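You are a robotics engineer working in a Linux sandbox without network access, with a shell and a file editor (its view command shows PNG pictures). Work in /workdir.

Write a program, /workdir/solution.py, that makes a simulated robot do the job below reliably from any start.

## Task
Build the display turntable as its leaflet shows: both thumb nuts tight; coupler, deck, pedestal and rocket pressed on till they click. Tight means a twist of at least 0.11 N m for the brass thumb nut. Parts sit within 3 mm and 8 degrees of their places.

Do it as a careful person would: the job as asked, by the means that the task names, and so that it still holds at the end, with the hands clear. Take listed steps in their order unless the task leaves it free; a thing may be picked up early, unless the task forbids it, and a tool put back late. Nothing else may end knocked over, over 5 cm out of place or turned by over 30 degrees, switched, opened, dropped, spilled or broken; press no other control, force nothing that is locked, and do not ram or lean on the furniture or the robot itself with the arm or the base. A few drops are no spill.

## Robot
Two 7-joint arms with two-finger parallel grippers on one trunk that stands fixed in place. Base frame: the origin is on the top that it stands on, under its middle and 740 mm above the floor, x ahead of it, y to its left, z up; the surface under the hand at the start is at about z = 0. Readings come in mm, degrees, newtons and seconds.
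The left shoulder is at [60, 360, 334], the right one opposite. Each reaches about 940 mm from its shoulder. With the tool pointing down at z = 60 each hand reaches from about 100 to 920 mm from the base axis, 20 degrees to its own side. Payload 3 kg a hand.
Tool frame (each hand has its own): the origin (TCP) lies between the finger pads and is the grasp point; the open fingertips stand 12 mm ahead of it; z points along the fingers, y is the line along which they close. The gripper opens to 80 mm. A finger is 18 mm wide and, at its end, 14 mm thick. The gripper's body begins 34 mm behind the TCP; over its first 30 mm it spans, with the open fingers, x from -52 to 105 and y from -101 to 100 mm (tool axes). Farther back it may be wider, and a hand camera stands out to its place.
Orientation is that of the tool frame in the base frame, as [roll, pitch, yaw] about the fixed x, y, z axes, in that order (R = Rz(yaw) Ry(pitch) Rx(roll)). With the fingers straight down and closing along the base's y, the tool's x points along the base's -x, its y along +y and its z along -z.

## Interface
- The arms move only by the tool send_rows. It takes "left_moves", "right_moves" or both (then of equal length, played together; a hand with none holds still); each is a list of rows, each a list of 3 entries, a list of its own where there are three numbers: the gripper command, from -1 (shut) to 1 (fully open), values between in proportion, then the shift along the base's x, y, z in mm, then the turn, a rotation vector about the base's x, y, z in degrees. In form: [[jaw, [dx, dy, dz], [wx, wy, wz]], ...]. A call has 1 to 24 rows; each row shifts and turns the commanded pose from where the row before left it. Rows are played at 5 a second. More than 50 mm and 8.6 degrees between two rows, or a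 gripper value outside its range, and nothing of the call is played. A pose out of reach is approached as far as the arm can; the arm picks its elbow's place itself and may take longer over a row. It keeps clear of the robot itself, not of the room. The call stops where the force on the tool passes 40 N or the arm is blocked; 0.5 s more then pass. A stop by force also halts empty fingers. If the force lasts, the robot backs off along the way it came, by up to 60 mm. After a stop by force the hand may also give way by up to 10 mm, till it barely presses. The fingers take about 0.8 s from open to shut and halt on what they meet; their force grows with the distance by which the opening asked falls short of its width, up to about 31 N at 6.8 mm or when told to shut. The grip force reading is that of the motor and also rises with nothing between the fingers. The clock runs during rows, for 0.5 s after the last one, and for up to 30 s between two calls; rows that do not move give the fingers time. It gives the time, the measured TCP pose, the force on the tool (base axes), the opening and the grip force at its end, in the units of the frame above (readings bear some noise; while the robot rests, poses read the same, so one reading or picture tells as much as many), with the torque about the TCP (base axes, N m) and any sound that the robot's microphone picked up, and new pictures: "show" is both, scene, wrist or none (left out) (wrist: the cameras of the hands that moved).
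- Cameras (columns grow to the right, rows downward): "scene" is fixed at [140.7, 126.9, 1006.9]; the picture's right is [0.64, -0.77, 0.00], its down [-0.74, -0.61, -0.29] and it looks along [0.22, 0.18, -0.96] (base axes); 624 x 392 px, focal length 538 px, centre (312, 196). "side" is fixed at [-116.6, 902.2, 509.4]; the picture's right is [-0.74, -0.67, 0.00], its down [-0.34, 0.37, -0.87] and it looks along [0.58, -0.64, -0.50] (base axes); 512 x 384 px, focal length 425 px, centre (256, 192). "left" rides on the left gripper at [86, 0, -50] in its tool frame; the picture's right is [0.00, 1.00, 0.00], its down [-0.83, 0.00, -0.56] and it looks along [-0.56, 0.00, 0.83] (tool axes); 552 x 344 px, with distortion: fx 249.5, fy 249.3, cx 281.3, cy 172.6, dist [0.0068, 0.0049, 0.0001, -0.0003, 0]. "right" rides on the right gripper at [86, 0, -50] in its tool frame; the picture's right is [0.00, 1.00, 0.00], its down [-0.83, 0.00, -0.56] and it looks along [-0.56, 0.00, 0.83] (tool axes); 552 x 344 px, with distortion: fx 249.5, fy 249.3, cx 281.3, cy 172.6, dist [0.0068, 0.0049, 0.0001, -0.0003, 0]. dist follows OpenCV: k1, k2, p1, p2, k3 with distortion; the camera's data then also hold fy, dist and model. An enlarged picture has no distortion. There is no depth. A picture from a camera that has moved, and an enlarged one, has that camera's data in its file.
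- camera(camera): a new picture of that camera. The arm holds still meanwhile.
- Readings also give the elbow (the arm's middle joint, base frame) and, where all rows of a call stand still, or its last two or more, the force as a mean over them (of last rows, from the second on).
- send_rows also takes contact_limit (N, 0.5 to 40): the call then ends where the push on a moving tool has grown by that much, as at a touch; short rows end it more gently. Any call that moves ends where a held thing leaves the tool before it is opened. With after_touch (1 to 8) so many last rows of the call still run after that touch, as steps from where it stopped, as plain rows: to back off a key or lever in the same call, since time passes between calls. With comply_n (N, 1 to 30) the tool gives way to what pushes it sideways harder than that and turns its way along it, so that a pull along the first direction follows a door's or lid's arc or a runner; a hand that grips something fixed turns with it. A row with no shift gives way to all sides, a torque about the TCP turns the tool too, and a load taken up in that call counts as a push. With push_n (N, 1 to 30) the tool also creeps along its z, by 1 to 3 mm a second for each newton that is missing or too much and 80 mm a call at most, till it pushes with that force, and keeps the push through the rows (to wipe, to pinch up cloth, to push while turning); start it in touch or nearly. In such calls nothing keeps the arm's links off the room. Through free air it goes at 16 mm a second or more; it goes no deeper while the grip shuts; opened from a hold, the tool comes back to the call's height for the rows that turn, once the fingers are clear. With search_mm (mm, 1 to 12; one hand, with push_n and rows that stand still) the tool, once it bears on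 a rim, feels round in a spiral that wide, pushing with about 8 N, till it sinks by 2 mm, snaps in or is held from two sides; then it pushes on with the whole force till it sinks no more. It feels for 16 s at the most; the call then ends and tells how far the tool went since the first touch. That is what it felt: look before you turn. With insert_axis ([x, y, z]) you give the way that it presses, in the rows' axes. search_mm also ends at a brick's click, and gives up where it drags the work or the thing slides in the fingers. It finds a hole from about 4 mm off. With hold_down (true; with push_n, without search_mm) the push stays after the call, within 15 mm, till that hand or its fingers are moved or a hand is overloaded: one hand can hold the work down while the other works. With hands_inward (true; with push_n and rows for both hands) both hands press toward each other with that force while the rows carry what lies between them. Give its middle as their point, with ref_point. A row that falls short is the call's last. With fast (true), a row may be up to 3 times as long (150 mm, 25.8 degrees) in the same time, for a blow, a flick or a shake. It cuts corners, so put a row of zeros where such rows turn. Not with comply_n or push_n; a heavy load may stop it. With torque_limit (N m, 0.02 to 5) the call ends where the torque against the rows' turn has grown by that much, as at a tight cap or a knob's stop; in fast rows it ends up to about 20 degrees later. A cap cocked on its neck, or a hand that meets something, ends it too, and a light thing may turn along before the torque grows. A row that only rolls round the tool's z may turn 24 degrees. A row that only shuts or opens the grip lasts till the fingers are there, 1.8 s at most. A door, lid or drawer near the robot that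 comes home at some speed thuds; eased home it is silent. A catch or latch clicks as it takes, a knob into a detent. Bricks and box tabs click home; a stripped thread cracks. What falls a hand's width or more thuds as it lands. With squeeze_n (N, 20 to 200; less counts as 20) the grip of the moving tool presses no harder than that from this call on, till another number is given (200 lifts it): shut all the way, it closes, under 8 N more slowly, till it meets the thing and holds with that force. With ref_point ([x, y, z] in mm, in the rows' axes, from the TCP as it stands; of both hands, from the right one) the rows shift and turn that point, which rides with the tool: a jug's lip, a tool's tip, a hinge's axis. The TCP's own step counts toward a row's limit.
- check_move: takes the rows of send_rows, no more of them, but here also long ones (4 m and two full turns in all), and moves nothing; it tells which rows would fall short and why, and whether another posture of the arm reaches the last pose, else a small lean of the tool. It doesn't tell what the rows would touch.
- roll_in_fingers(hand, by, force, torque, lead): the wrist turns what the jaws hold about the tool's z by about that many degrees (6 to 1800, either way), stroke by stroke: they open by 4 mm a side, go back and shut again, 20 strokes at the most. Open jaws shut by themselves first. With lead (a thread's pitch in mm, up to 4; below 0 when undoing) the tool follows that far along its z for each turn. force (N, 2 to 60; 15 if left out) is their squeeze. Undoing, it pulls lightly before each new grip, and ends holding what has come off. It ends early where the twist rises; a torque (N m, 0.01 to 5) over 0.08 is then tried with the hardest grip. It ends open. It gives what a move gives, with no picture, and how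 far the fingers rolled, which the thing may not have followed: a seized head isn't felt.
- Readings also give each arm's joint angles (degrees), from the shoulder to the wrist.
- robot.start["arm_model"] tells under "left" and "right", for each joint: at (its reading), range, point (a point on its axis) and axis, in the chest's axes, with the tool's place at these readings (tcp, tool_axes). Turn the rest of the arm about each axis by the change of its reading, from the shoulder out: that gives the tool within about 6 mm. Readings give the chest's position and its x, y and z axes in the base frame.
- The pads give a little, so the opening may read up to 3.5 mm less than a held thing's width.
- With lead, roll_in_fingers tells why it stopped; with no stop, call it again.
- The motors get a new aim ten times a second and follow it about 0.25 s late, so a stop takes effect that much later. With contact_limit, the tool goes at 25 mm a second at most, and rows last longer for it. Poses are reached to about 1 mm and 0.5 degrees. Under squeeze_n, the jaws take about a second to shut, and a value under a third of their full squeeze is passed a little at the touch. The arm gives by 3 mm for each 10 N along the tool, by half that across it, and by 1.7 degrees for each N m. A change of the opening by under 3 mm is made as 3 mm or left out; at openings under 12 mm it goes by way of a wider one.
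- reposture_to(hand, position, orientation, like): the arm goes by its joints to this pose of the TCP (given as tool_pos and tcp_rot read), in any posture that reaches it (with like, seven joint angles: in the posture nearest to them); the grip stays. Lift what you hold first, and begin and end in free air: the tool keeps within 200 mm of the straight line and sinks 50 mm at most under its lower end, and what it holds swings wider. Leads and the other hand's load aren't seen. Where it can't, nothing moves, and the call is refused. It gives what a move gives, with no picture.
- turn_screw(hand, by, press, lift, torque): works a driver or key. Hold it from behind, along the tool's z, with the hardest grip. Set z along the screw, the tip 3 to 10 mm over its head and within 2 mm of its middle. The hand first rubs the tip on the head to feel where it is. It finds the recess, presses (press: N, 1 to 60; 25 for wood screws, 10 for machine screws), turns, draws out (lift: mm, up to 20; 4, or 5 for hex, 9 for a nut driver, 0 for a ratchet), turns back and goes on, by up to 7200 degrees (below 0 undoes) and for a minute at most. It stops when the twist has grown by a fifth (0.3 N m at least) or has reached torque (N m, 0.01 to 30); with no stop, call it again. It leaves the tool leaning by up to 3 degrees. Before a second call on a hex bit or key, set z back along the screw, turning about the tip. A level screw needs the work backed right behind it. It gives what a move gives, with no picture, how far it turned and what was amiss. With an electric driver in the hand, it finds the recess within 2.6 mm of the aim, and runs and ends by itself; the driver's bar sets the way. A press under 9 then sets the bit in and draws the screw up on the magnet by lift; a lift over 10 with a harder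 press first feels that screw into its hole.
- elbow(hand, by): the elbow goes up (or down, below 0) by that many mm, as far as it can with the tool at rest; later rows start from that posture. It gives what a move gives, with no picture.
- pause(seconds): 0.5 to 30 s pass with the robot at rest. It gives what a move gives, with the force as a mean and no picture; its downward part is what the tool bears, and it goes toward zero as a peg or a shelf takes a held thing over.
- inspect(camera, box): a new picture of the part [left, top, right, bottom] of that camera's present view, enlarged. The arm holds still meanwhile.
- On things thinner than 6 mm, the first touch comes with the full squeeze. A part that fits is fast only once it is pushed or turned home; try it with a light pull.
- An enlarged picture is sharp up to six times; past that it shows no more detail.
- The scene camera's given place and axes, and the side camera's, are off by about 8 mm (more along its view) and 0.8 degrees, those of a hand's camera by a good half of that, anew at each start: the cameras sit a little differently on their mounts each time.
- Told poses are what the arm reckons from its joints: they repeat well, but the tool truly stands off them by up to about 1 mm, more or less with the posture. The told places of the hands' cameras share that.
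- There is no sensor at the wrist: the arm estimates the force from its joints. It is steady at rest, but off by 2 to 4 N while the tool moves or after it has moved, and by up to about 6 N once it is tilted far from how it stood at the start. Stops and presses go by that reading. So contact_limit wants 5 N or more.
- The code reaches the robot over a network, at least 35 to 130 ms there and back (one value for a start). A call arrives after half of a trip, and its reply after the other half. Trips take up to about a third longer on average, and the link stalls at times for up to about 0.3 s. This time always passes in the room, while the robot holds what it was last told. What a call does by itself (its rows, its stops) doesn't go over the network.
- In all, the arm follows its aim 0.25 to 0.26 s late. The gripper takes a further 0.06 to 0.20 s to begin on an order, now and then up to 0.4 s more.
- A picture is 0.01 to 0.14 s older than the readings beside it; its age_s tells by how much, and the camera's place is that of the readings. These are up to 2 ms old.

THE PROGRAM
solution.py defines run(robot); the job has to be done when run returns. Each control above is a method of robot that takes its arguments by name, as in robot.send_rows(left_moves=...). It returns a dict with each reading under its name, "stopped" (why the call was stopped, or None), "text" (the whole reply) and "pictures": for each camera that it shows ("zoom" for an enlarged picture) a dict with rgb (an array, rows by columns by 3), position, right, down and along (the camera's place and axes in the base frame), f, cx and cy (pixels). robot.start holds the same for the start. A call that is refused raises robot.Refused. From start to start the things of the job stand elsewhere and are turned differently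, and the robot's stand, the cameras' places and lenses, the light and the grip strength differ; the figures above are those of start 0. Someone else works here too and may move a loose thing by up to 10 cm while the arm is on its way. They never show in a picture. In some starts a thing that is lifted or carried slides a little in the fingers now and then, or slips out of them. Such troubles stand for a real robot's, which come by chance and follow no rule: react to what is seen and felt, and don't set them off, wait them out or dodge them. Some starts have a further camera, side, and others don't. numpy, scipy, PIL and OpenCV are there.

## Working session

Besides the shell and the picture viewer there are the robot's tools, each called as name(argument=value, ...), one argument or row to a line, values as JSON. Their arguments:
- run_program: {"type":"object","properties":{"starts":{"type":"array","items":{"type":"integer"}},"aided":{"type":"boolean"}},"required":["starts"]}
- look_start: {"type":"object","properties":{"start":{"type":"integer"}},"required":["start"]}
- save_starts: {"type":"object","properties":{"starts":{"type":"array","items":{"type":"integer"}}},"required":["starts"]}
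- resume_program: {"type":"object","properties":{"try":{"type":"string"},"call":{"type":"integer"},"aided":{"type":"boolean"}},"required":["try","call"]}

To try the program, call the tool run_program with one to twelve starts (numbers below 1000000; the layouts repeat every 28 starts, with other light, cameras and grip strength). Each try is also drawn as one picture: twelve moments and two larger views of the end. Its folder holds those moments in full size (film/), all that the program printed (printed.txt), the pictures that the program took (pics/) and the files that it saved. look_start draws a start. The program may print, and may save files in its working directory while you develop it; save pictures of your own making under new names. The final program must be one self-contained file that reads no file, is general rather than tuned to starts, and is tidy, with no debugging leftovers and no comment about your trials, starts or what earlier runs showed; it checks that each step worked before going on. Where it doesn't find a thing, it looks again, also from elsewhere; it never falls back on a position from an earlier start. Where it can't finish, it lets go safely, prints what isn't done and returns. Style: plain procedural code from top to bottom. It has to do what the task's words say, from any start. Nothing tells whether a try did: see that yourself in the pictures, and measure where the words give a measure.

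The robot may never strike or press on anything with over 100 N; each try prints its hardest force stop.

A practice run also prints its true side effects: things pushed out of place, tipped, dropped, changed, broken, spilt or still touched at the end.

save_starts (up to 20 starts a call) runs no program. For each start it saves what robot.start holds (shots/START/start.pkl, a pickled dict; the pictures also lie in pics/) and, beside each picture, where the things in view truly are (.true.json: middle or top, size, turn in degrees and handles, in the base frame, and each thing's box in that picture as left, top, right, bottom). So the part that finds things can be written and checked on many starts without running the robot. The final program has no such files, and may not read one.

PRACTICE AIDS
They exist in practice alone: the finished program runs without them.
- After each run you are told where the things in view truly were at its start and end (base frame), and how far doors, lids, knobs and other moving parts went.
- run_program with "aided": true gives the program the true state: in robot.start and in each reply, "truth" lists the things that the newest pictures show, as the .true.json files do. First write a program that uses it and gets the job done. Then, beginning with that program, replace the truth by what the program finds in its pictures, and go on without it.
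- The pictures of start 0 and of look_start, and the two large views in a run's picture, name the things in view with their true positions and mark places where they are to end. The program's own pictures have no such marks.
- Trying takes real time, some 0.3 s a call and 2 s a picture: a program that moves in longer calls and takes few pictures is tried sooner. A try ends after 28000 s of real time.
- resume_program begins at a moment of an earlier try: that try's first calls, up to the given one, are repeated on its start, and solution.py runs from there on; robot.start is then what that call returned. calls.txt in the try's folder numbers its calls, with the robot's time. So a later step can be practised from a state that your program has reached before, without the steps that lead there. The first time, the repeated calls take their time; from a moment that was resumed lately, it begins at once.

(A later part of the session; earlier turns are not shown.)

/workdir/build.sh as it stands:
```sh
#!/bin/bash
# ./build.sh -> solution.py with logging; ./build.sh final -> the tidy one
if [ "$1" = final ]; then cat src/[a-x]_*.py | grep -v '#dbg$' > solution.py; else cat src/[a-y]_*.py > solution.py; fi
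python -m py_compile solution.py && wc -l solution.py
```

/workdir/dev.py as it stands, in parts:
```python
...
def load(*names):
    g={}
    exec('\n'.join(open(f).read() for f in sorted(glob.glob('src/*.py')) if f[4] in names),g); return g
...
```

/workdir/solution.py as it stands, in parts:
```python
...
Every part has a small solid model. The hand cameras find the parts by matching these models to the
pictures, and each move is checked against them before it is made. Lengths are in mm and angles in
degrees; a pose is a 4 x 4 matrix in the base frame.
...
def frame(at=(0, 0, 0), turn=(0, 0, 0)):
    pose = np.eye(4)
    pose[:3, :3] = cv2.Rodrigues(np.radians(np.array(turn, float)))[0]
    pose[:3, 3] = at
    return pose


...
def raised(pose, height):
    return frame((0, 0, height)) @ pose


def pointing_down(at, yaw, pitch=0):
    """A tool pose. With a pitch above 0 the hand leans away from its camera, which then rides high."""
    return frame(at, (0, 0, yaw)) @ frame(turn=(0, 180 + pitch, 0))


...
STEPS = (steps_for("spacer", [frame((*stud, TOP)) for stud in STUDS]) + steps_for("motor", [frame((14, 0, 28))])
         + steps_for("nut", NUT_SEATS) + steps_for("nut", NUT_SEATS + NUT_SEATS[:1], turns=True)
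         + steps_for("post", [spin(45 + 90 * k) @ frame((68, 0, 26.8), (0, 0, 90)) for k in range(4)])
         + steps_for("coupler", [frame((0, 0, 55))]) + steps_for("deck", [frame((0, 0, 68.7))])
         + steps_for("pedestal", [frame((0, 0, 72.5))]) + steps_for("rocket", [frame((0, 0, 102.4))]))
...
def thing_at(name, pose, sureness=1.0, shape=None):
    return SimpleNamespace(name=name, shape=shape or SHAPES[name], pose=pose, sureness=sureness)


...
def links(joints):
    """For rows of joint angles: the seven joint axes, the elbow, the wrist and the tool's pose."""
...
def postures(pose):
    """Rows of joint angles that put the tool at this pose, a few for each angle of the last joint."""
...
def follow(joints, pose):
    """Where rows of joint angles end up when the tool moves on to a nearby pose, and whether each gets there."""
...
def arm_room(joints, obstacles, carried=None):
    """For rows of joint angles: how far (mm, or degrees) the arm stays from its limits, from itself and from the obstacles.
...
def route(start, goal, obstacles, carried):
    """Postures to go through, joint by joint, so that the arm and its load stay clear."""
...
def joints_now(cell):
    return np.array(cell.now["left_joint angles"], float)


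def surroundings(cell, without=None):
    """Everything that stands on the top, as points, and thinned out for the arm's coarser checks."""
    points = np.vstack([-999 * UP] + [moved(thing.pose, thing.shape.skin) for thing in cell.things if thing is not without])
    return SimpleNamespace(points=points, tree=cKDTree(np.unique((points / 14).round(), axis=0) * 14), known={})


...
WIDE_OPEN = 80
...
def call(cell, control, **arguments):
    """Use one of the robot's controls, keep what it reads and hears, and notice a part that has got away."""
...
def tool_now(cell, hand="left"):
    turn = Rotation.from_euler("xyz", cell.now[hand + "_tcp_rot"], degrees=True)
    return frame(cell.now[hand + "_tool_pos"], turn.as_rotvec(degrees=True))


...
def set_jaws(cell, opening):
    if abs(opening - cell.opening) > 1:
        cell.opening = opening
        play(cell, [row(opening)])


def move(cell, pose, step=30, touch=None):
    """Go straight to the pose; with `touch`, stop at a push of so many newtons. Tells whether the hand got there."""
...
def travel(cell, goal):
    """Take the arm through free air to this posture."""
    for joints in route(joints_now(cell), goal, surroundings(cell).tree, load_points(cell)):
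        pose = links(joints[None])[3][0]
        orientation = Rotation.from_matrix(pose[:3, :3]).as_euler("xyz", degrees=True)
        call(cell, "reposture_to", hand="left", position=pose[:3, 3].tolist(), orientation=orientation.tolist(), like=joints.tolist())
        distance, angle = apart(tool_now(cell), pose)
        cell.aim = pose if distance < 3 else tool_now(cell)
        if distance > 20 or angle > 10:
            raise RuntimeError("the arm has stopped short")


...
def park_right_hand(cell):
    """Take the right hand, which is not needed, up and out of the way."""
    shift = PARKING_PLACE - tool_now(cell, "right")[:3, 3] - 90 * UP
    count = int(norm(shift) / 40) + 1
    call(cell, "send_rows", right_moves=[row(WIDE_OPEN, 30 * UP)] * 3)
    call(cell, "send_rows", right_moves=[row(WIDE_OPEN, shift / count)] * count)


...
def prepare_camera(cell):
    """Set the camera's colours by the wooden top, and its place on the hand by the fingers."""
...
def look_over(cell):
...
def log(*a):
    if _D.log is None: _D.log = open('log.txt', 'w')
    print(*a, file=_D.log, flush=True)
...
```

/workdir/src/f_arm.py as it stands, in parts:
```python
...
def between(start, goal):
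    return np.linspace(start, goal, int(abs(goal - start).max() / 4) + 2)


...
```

```bash
cd /workdir && cat > e16.py <<'EOF'

def setup(robot):
    lens = robot.start["pictures"]["left"]
    camera = frame(lens["position"], Rotation.from_matrix(np.c_[lens["right"], lens["down"], lens["along"]]).as_rotvec(degrees=True))
    plinth = thing_at("plinth", frame((0, 0, -999)))
    cell = SimpleNamespace(
        robot=robot, now=dict(robot.start), heard="", at_rest=True, opening=WIDE_OPEN, held=None, goal=np.eye(4), failed=[],
        lens=SimpleNamespace(f=lens["f"], centre=np.array([lens["cx"], lens["cy"]]), size=np.array(lens["rgb"].shape[1::-1])),
        gains=np.ones(3, np.float32), level=False, surveys=0, stale=True, plinth=plinth, things=[plinth], built=[], steps=list(STEPS))
    cell.aim, cell.mount = tool_now(cell), inv(tool_now(cell)) @ camera
    park_right_hand(cell); prepare_camera(cell); look_over(cell); return cell
def repo(cell,joints,D):
    pose = links(joints[None])[3][0]; q0=joints_now(cell); t0=_time.time()
    o = Rotation.from_matrix(pose[:3, :3]).as_euler("xyz", degrees=True)
    try: call(cell, "reposture_to", hand="left", position=pose[:3, 3].tolist(), orientation=o.tolist(), like=joints.tolist()); ok=True; cell.aim=pose
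    except RuntimeError as e: ok=False; log('REF',q0,joints,e)
    D.append(('repo',q0,joints,ok,joints_now(cell),_time.time()-t0)); return ok
def run(robot):
    cell=setup(robot); rng=np.random.default_rng(int(cell.mount[0,3]*1000)%100000); D=[]; set_jaws(cell,30); tree=surroundings(cell).tree; t0=_time.time()
    while _time.time()-t0<420:
        r=rng.uniform(150,420); a=rng.uniform(-85,75); z=rng.choice([120,175]); pitch=rng.choice([0,0,0,0,-15,30,50,-55]); yaw=rng.uniform(-180,180)
        pose=pointing_down((60+r*np.cos(np.radians(a)),360+r*np.sin(np.radians(a)),z),yaw,pitch)
        Q=postures(pose)
        if not len(Q): continue
        Q=Q[(abs(Q[:,2])<100)&(arm_room(Q,tree,np.zeros((0,3)))>-2)]
        if not len(Q): continue
        goal=Q[rng.integers(len(Q))] if rng.random()<0.6 else Q[np.argmin(abs(Q[:,2]))]
        try: stops=route(joints_now(cell),goal,tree,np.zeros((0,3)))
        except RuntimeError: log('noroute'); continue
        done=True
        for q in stops:
            if repo(cell,q,D): continue
            q0=joints_now(cell); n=int(abs(q-q0).max()/20)+2
            done=all(repo(cell,q0+(q-q0)*k/n,D) for k in range(1,n+1))
            log('SMALL',done)
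            if not done: break
        if done and z>150 and rng.random()<0.5:
            q0=joints_now(cell); top=cell.aim; f=q0[None]
            for h in (25,50,75): f,_=follow(f,raised(top,-h))
            if arm_room(f,tree,np.zeros((0,3)))[0]>-2:
                ok=move(cell,raised(top,-75)); q1=joints_now(cell); ok2=move(cell,top); D.append(('rows',q0,f[0],ok,q1,ok2,joints_now(cell)))
        _pickle.dump(D,open('D.pkl','wb'))
EOF
./build.sh && cat e16.py >> solution.py
```

```text
1541 solution.py
```

run_program(
  starts=[56,61,58,62],
)

```text
start 56: the program ran to its end; ended at 726 s after 299 calls; force stops 0; side effects: none; picture: runs/034_start56/film.png
truly, at the start (base frame, mm): square turntable plinth middle [332.0, 261.0, 28.0], turned -92.0 degrees; teal gear motor middle [295.0, 414.0, 18.0], turned -90.0 degrees; nylon spacer middle [469.0, 551.0, 10.0], turned 31.0 degrees; nylon spacer middle [475.0, 484.0, 10.0], turned -8.0 degrees; roller post middle [450.0, 336.0, 21.0], turned 97.0 degrees; roller post middle [493.0, 404.0, 21.0], turned -63.0 degrees; roller post middle [517.0, 515.0, 21.0], turned 80.0 degrees; roller post middle [462.0, 281.0, 21.0], turned -166.0 degrees; brass thumb nut middle [448.0, 423.0, 7.0], turned -144.0 degrees; brass thumb nut middle [338.0, 487.0, 7.0], turned 136.0 degrees; cross coupler middle [150.0, 502.0, 13.0], turned 68.0 degrees; round card deck middle [353.0, 38.0, 10.0], turned -80.0 degrees; round pedestal middle [473.0, 229.0, 21.0], turned -166.0 degrees; model rocket middle [523.0, -1.0, 13.0], turned 60.0 degrees; pin rack middle [390.0, 475.0, 7.0], turned -90.0 degrees; white patch lead middle [461.0, -122.0, 3.0]
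truly, at the end (base frame, mm): square turntable plinth middle [332.0, 261.0, 28.0], turned -92.0 degrees; teal gear motor middle [295.0, 414.0, 18.0], turned -90.0 degrees; nylon spacer middle [469.0, 551.0, 10.0], turned 31.0 degrees; nylon spacer middle [475.0, 484.0, 10.0], turned -8.0 degrees; roller post middle [450.0, 336.0, 21.0], turned 97.0 degrees; roller post middle [493.0, 404.0, 21.0], turned -63.0 degrees; roller post middle [517.0, 515.0, 21.0], turned 80.0 degrees; roller post middle [462.0, 281.0, 21.0], turned -166.0 degrees; brass thumb nut middle [448.0, 423.0, 7.0], turned -144.0 degrees; brass thumb nut middle [338.0, 487.0, 7.0], turned 136.0 degrees; cross coupler middle [150.0, 502.0, 13.0], turned 68.0 degrees; round card deck middle [353.0, 38.0, 10.0], turned -80.0 degrees; round pedestal middle [473.0, 229.0, 21.0], turned -166.0 degrees; model rocket middle [523.0, -1.0, 13.0], turned 60.0 degrees; pin rack middle [390.0, 475.0, 7.0], turned -90.0 degrees; motor test rig middle [350.0, -420.0, 30.0], turned -90.0 degrees

start 61: the program ran to its end; ended at 728 s after 284 calls; force stops 0; side effects: none; picture: runs/034_start61/film.png
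truly, at the start (base frame, mm): square turntable plinth middle [290.0, 120.0, 28.0], turned -90.0 degrees; teal gear motor middle [130.0, 144.0, 18.0], turned 114.0 degrees; nylon spacer middle [216.0, 264.0, 10.0], turned 44.0 degrees; nylon spacer middle [395.0, 403.0, 10.0], turned 50.0 degrees; roller post middle [271.0, 274.0, 21.0], turned 3.0 degrees; roller post middle [387.0, 286.0, 21.0], turned 141.0 degrees; roller post middle [430.0, 299.0, 21.0], turned 45.0 degrees; roller post middle [438.0, 113.0, 21.0], turned -11.0 degrees; brass thumb nut middle [293.0, 397.0, 7.0], turned 43.0 degrees; brass thumb nut middle [412.0, 172.0, 7.0], turned 41.0 degrees; cross coupler middle [200.0, 377.0, 13.0], turned -140.0 degrees; round card deck middle [165.0, -98.0, 10.0], turned -70.0 degrees; round pedestal middle [427.0, 7.0, 21.0], turned 90.0 degrees; model rocket middle [357.0, -62.0, 15.0], turned -93.0 degrees; turntable leaflet middle [584.0, 120.0, 133.0], turned -90.0 degrees; pin rack middle [340.0, 325.0, 7.0], turned -90.0 degrees
truly, at the end (base frame, mm): square turntable plinth middle [290.0, 120.0, 28.0], turned -90.0 degrees; teal gear motor middle [130.0, 144.0, 18.0], turned 114.0 degrees; nylon spacer middle [216.0, 264.0, 10.0], turned 44.0 degrees; nylon spacer middle [395.0, 403.0, 10.0], turned 50.0 degrees; roller post middle [271.0, 274.0, 21.0], turned 3.0 degrees; roller post middle [387.0, 286.0, 21.0], turned 141.0 degrees; roller post middle [430.0, 299.0, 21.0], turned 45.0 degrees; roller post middle [438.0, 113.0, 21.0], turned -11.0 degrees; brass thumb nut middle [293.0, 397.0, 7.0], turned 43.0 degrees; brass thumb nut middle [412.0, 172.0, 7.0], turned 41.0 degrees; cross coupler middle [200.0, 377.0, 13.0], turned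 -140.0 degrees; round card deck middle [165.0, -98.0, 10.0], turned -70.0 degrees; round pedestal middle [427.0, 7.0, 21.0], turned 90.0 degrees; model rocket middle [357.0, -62.0, 15.0], turned -93.0 degrees; pin rack middle [340.0, 325.0, 7.0], turned -90.0 degrees; turntable leaflet middle [584.0, 120.0, 133.0], turned -90.0 degrees

start 58: the program ran to its end; ended at 722 s after 298 calls; force stops 0; side effects: none; picture: runs/034_start58/film.png
truly, at the start (base frame, mm): square turntable plinth middle [279.0, 314.0, 28.0], turned -95.0 degrees; teal gear motor middle [245.0, 464.0, 18.0], turned -90.0 degrees; nylon spacer middle [411.0, 365.0, 10.0], turned 105.0 degrees; nylon spacer middle [426.0, 541.0, 10.0], turned 5.0 degrees; roller post middle [469.0, 560.0, 21.0], turned 65.0 degrees; roller post middle [411.0, 321.0, 21.0], turned 1.0 degrees; roller post middle [301.0, 595.0, 21.0], turned -88.0 degrees; roller post middle [463.0, 302.0, 21.0], turned -25.0 degrees; brass thumb nut middle [390.0, 449.0, 7.0], turned 155.0 degrees; brass thumb nut middle [447.0, 426.0, 7.0], turned 21.0 degrees; cross coupler middle [104.0, 487.0, 13.0], turned 44.0 degrees; round card deck middle [206.0, 89.0, 10.0], turned -93.0 degrees; round pedestal middle [422.0, 220.0, 21.0], turned -94.0 degrees; model rocket middle [429.0, 72.0, 13.0], turned -124.0 degrees; white patch lead middle [411.0, -72.0, 3.0]; blue patch lead middle [323.0, -72.0, 3.0]
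truly, at the end (base frame, mm): square turntable plinth middle [279.0, 314.0, 28.0], turned -95.0 degrees; teal gear motor middle [245.0, 464.0, 18.0], turned -90.0 degrees; nylon spacer middle [411.0, 365.0, 10.0], turned 105.0 degrees; nylon spacer middle [426.0, 541.0, 10.0], turned 5.0 degrees; roller post middle [469.0, 560.0, 21.0], turned 65.0 degrees; roller post middle [411.0, 321.0, 21.0], turned 1.0 degrees; roller post middle [301.0, 595.0, 21.0], turned -88.0 degrees; roller post middle [463.0, 302.0, 21.0], turned -25.0 degrees; brass thumb nut middle [390.0, 449.0, 7.0], turned 155.0 degrees; brass thumb nut middle [447.0, 426.0, 7.0], turned 21.0 degrees; cross coupler middle [104.0, 487.0, 13.0], turned 44.0 degrees; round card deck middle [206.0, 89.0, 10.0], turned -93.0 degrees; round pedestal middle [422.0, 220.0, 21.0], turned -94.0 degrees; model rocket middle [429.0, 72.0, 13.0], turned -124.0 degrees; turntable leaflet middle [586.0, 319.0, 133.0], turned -89.0 degrees; pin rack middle [340.0, 525.0, 7.0], turned -90.0 degrees

start 62: the program ran to its end; ended at 718 s after 308 calls; force stops 0; side effects: none; picture: runs/034_start62/film.png
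truly, at the start (base frame, mm): square turntable plinth middle [300.0, 119.0, 28.0], turned -92.0 degrees; teal gear motor middle [230.0, 279.0, 18.0], turned -88.0 degrees; nylon spacer middle [430.0, 140.0, 10.0], turned 41.0 degrees; nylon spacer middle [145.0, 206.0, 10.0], turned -98.0 degrees; roller post middle [384.0, 376.0, 21.0], turned -111.0 degrees; roller post middle [550.0, 388.0, 21.0], turned -60.0 degrees; roller post middle [478.0, 413.0, 21.0], turned -146.0 degrees; roller post middle [329.0, -35.0, 21.0], turned 41.0 degrees; brass thumb nut middle [392.0, 270.0, 7.0], turned 13.0 degrees; brass thumb nut middle [397.0, 318.0, 7.0], turned 133.0 degrees; cross coupler middle [205.0, 431.0, 13.0], turned -98.0 degrees; round card deck middle [201.0, -98.0, 10.0], turned -10.0 degrees; round pedestal middle [122.0, 49.0, 21.0], turned -26.0 degrees; model rocket middle [484.0, -155.0, 15.0], turned -149.0 degrees; turntable leaflet middle [584.0, 120.0, 133.0], turned -90.0 degrees; pin rack middle [340.0, 325.0, 7.0], turned -90.0 degrees
truly, at the end (base frame, mm): square turntable plinth middle [300.0, 119.0, 28.0], turned -92.0 degrees; teal gear motor middle [230.0, 279.0, 18.0], turned -88.0 degrees; nylon spacer middle [430.0, 140.0, 10.0], turned 41.0 degrees; nylon spacer middle [145.0, 206.0, 10.0], turned -98.0 degrees; roller post middle [384.0, 376.0, 21.0], turned -111.0 degrees; roller post middle [550.0, 388.0, 21.0], turned -60.0 degrees; roller post middle [478.0, 413.0, 21.0], turned -146.0 degrees; roller post middle [329.0, -35.0, 21.0], turned 41.0 degrees; brass thumb nut middle [392.0, 270.0, 7.0], turned 13.0 degrees; brass thumb nut middle [397.0, 318.0, 7.0], turned 133.0 degrees; cross coupler middle [205.0, 431.0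, 13.0], turned -98.0 degrees; round card deck middle [201.0, -98.0, 10.0], turned -10.0 degrees; round pedestal middle [122.0, 49.0, 21.0], turned -26.0 degrees; model rocket middle [484.0, -155.0, 15.0], turned -149.0 degrees; pin rack middle [340.0, 325.0, 7.0], turned -90.0 degrees; turntable leaflet middle [584.0, 120.0, 133.0], turned -90.0 degrees
```

```bash
cd /workdir && export OMP_NUM_THREADS=1 OPENBLAS_NUM_THREADS=1 && cat > t17.py <<'EOF'
from dev import *
globals().update(load(*'abcdefg'))
np.set_printoptions(precision=0)
tot=0;ref=0
for r in sorted(glob.glob('runs/034_*')):
    D=pickle.load(open(r+'/D.pkl','rb'))
    R=[d for d in D if d[0]=='repo']; tot+=len(R); ref+=sum(not d[3] for d in R)
    print(r,len(R),sum(not d[3] for d in R), 'SMALL', open(r+'/log.txt').read().count('SMALL True'), open(r+'/log.txt').read().count('SMALL False'),'noroute',open(r+'/log.txt').read().count('noroute'))
    for d in R:
        if not d[3]:
            P=links(between(d[1],d[2]))[3][:,:3,3]
            print('  ',d[1],d[2],P[0],P[-1],'minz',P[:,2].min().round())
EOF
python t17.py | cut -c1-170 | head -90; grep -c . runs/034_start58/log.txt; grep -n "stop\|heard\|short\|block" runs/034_start58/log.txt | cut -c1-260 | head
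```

```text
runs/034_start56 231 12 SMALL 0 6 noroute 3
   [101.  -2. -66. 161.  84. -25. -67.] [  83.   -8.  -54.  164.  161.  -22. -109.] [443. 289. 178.] [233. 291. 120.] minz 120.0
   [ 87.  -7. -56. 164. 145. -23. -99.] [  83.   -8.  -54.  164.  161.  -22. -109.] [270. 315. 122.] [233. 291. 120.] minz 120.0
   [ -69.   14.   97.  160.  -33.   25. -126.] [ -48.  -43.   62.  166. -101.  -24.  -45.] [365. 147. 120.] [361. 242. 175.] minz 110.0
   [-62.  -5.  85. 162. -57.   9. -98.] [-59. -15.  80. 163. -67.   0. -86.] [398. 188. 113.] [401. 202. 121.] minz 113.0
   [  74.   27.  -50.  121.    5.  134. -157.] [ 117.   51.  -93.  172.   79.  107. -181.] [305. 226. 292.] [200. 211. 120.] minz 120.0
   [ 108.   41.  -85.  162.   63.  108. -174.] [ 117.   51.  -93.  172.   79.  107. -181.] [186. 199. 137.] [200. 211. 120.] minz 120.0
   [ -47.  -12.   80.  160.   31.   25. -125.] [ -83.  -11.   64.  163.  -65.    2. -101.] [392. 200. 120.] [435. 450. 138.] minz 120.0
   [ -77.  -12.   67.  163.  -47.    6. -107.] [ -83.  -11.   64.  163.  -65.    2. -101.] [453. 419. 141.] [435. 450. 138.] minz 138.0
   [ -50.   72.   78.  145.  -50.  144. -137.] [ -82.   94.   95.  164.  -65.  148. -153.] [270. 351. 179.] [238. 396. 175.] minz 173.0
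   [ -72.   86.   89.  158.  -60.  146. -148.] [ -82.   94.   95.  164.  -65.  148. -153.] [246. 384. 173.] [238. 396. 175.] minz 173.0
   [ -54.  -10.   66.  163. -155.  -23.  -34.] [ -70.  -31.   72.  167.  -45.   23. -116.] [242. 289. 120.] [404. 463. 163.] minz 113.0
   [ -59.  -16.   67.  164. -123.  -10.  -58.] [ -61.  -19.   68.  165. -108.   -4.  -69.] [327. 275. 113.] [370. 295. 118.] minz 113.0
runs/034_start58 230 12 SMALL 0 6 noroute 1
   [ 23. -13. -28. 165.  73.   5. -24.] [ 31. -23. -64. 170. 133. -28. 107.] [431. 435. 166.] [175. 498. 120.] minz 120.0
   [ 29. -21. -59. 169. 127. -24.  89.] [ 31. -23. -64. 170. 133. -28. 107.] [208. 518. 122.] [175. 498. 120.] minz 120.0
   [ -69.   15.   71.  166. -118.  127. -124.] [ -47.   95.   84.  165. -111.  147. -197.] [414. 537. 299.] [319. 237. 120.] minz 120.0
   [ -69.   15.   71.  166. -118.  127. -124.] [ -64.   31.   74.  165. -117.  131. -139.] [414. 537. 299.] [418. 483. 239.] minz 239.0
   [-85.  23.  94. 160. 113.  28. -43.] [-84.  59.  96. 164. 154. -20. -61.] [421. 196. 146.] [230. 175. 175.] minz 133.0
   [-85.  50.  97. 164. 141.  -8. -52.] [-84.  59.  96. 164. 154. -20. -61.] [291. 185. 144.] [230. 175. 175.] minz 144.0
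   [-11.   2. -45. 156.   4.  23.  30.] [ -95.  -15.   61.  167. -111.  -15.  111.] [281. 698. 121.] [329. 450. 120.] minz 120.0
   [-79. -12.  41. 166. -90.  -8.  95.] [ -95.  -15.   61.  167. -111.  -15.  111.] [376. 494. 146.] [329. 450. 120.] minz 120.0
   [114.  23. -80. 155. -22.  21. -71.] [ 43. -87. -79. 165. -79.  90.  59.] [439. 200. 120.] [338. 479. 175.] minz 109.0
   [ 51. -69. -78. 164. -69.  77.  41.] [ 43. -87. -79. 165. -79.  90.  59.] [345. 435. 161.] [338. 479. 175.] minz 161.0
   [ -32.   -6.   34.  166.   13.   18. -174.] [  46.  -26.  -57.  172.  120.  -17. -149.] [408. 368. 115.] [275. 442. 120.] minz 115.0
   [  36.  -24.  -45.  172.  101.  -13. -149.] [  46.  -26.  -57.  172.  120.  -17. -149.] [329. 469. 145.] [275. 442. 120.] minz 120.0
runs/034_start61 225 8 SMALL 2 3 noroute 0
   [-61.   4.  64. 164. 155. -30. -12.] [-93. -14.  54. 167.  98.  30.  -4.] [211. 415. 120.] [306. 585. 122.] minz 103.0
   [ -15.   39.   84.  161.  -31.   83. -148.] [ -12.   -2.   78.  162.  -21.   92. -162.] [ 74. 208. 120.] [181. 287. 177.] minz 120.0
   [ 41. -19. -29. 169.  98.  10.  67.] [143. -14. -60. 166. 149. -23.  79.] [390. 302. 155.] [120. 187. 120.] minz 117.0
   [129. -15. -56. 167. 140. -19.  80.] [143. -14. -60. 166. 149. -23.  79.] [166. 176. 117.] [120. 187. 120.] minz 117.0
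   [104.  -6. -39. 166.  27. -21. -65.] [ 138.   53.  -62.  165.   48.   -5. -125.] [303.  -8. 201.] [382. 146. 120.] minz 81.0
   [ 131.   39.  -60.  166.   31.   -8. -100.] [ 138.   53.  -62.  165.   48.   -5. -125.] [348. 124.  85.] [382. 146. 120.] minz 85.0
   [-28. -10.  -0. 171.  -0.  20. 104.] [ 84. -13. -41. 170. 156. -22.  11.] [342. 510. 120.] [193. 276. 120.] minz 118.0
   [ 72. -13. -36. 170. 138. -17.  23.] [ 84. -13. -41. 170. 156. -22.  11.] [255. 300. 119.] [193. 276. 120.] minz 118.0
runs/034_start62 223 11 SMALL 1 5 noroute 0
   [ 83.  48. -47. 159. 151. -22. -27.] [ 45. -40. -73. 160. 161. -27. -61.] [267. 477. 121.] [291. 399. 175.] minz 114.0
   [ 57.   3. -52. 160. 153. -25. -40.] [ 58. -11. -64. 160. 158. -26. -50.] [263. 425. 121.] [270. 413. 133.] minz 121.0
   [ 32.  -2.   1. 160.  -0.  22. -61.] [ 69.  11. -16. 148. 158. -30. -45.] [376. 151. 120.] [273. 208. 120.] minz 120.0
   [   9.  -81.   71.  172.   68.   99. -187.] [ -55.  -45.   65.  167.  -47.   38. -158.] [121. 144. 175.] [400. 471. 250.] minz 175.0
   [ -44.  -48.   64.  168.  -33.   48. -160.] [ -55.  -45.   65.  167.  -47.   38. -158.] [379. 439. 262.] [400. 471. 250.] minz 250.0
   [-105.  -18.   96.  141.   -2.   60.  -41.] [ 60. -22. -65. 170. 133. -28. -77.] [435. 477. 175.] [228. 429. 120.] minz 120.0
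   [ 42. -21. -48. 166. 122. -19. -76.] [ 60. -22. -65. 170. 133. -28. -77.] [317. 459. 146.] [228. 429. 120.] minz 120.0
   [  30.   -7.  -21.  154.  108.   13. -196.] [  28.  -11.  -39.  168.  161.  -21. -201.] [487. 326. 181.] [215. 415. 120.] minz 119.0
   [  35.  -11.  -38.  166.  138.  -13. -187.] [  28.  -11.  -39.  168.  161.  -21. -201.] [290. 433. 121.] [215. 415. 120.] minz 118.0
   [  71.  -20.  -81.  162.  -45.   29. -181.] [  79.  -40.  -87.  165. -113.   37.   -8.] [413. 357. 121.] [419. 300. 129.] minz 121.0
   [  73.  -26.  -82.  163.  -70.   30. -113.] [ 75. -30. -84. 163. -79.  33. -94.] [409. 336. 122.] [409. 331. 122.] minz 122.0
340
```

```bash
cd /workdir && ls && wc -l src/*.py
```

```text
__pycache__
build.sh
crops.py
dev.py
e1.py
e10.py
e11.py
e12.py
e13.py
e14.py
e15.py
e16.py
e2.py
e3.py
e4.py
e5.py
e6.py
e7.py
e8.py
e9.py
explib.py
fix009.pkl
fix031.pkl
ik.py
kin.py
kin2.py
lint.py
mkx.sh
models.py
mont.py
parts.py
pics
runs
shapefit.py
shots
sl.sh
solution.py
src
start0
summ.py
t1.py
t10.py
t11.py
t12.py
t13.py
t14.py
t15.py
t16.py
t17.py
t2.py
t3.py
t4.py
t5.py
t6.py
t7.py
t8.py
t9.py
v
vcore.py
xl.py
   60 src/a_geometry.py
  127 src/b_shapes.py
   94 src/c_vision.py
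   50 src/d_parts.py
  218 src/e_search.py
  171 src/f_arm.py
  171 src/g_planning.py
  103 src/h_motion.py
  247 src/i_looking.py
  265 src/j_handling.py
   35 src/y_debug.py
 1541 total
```

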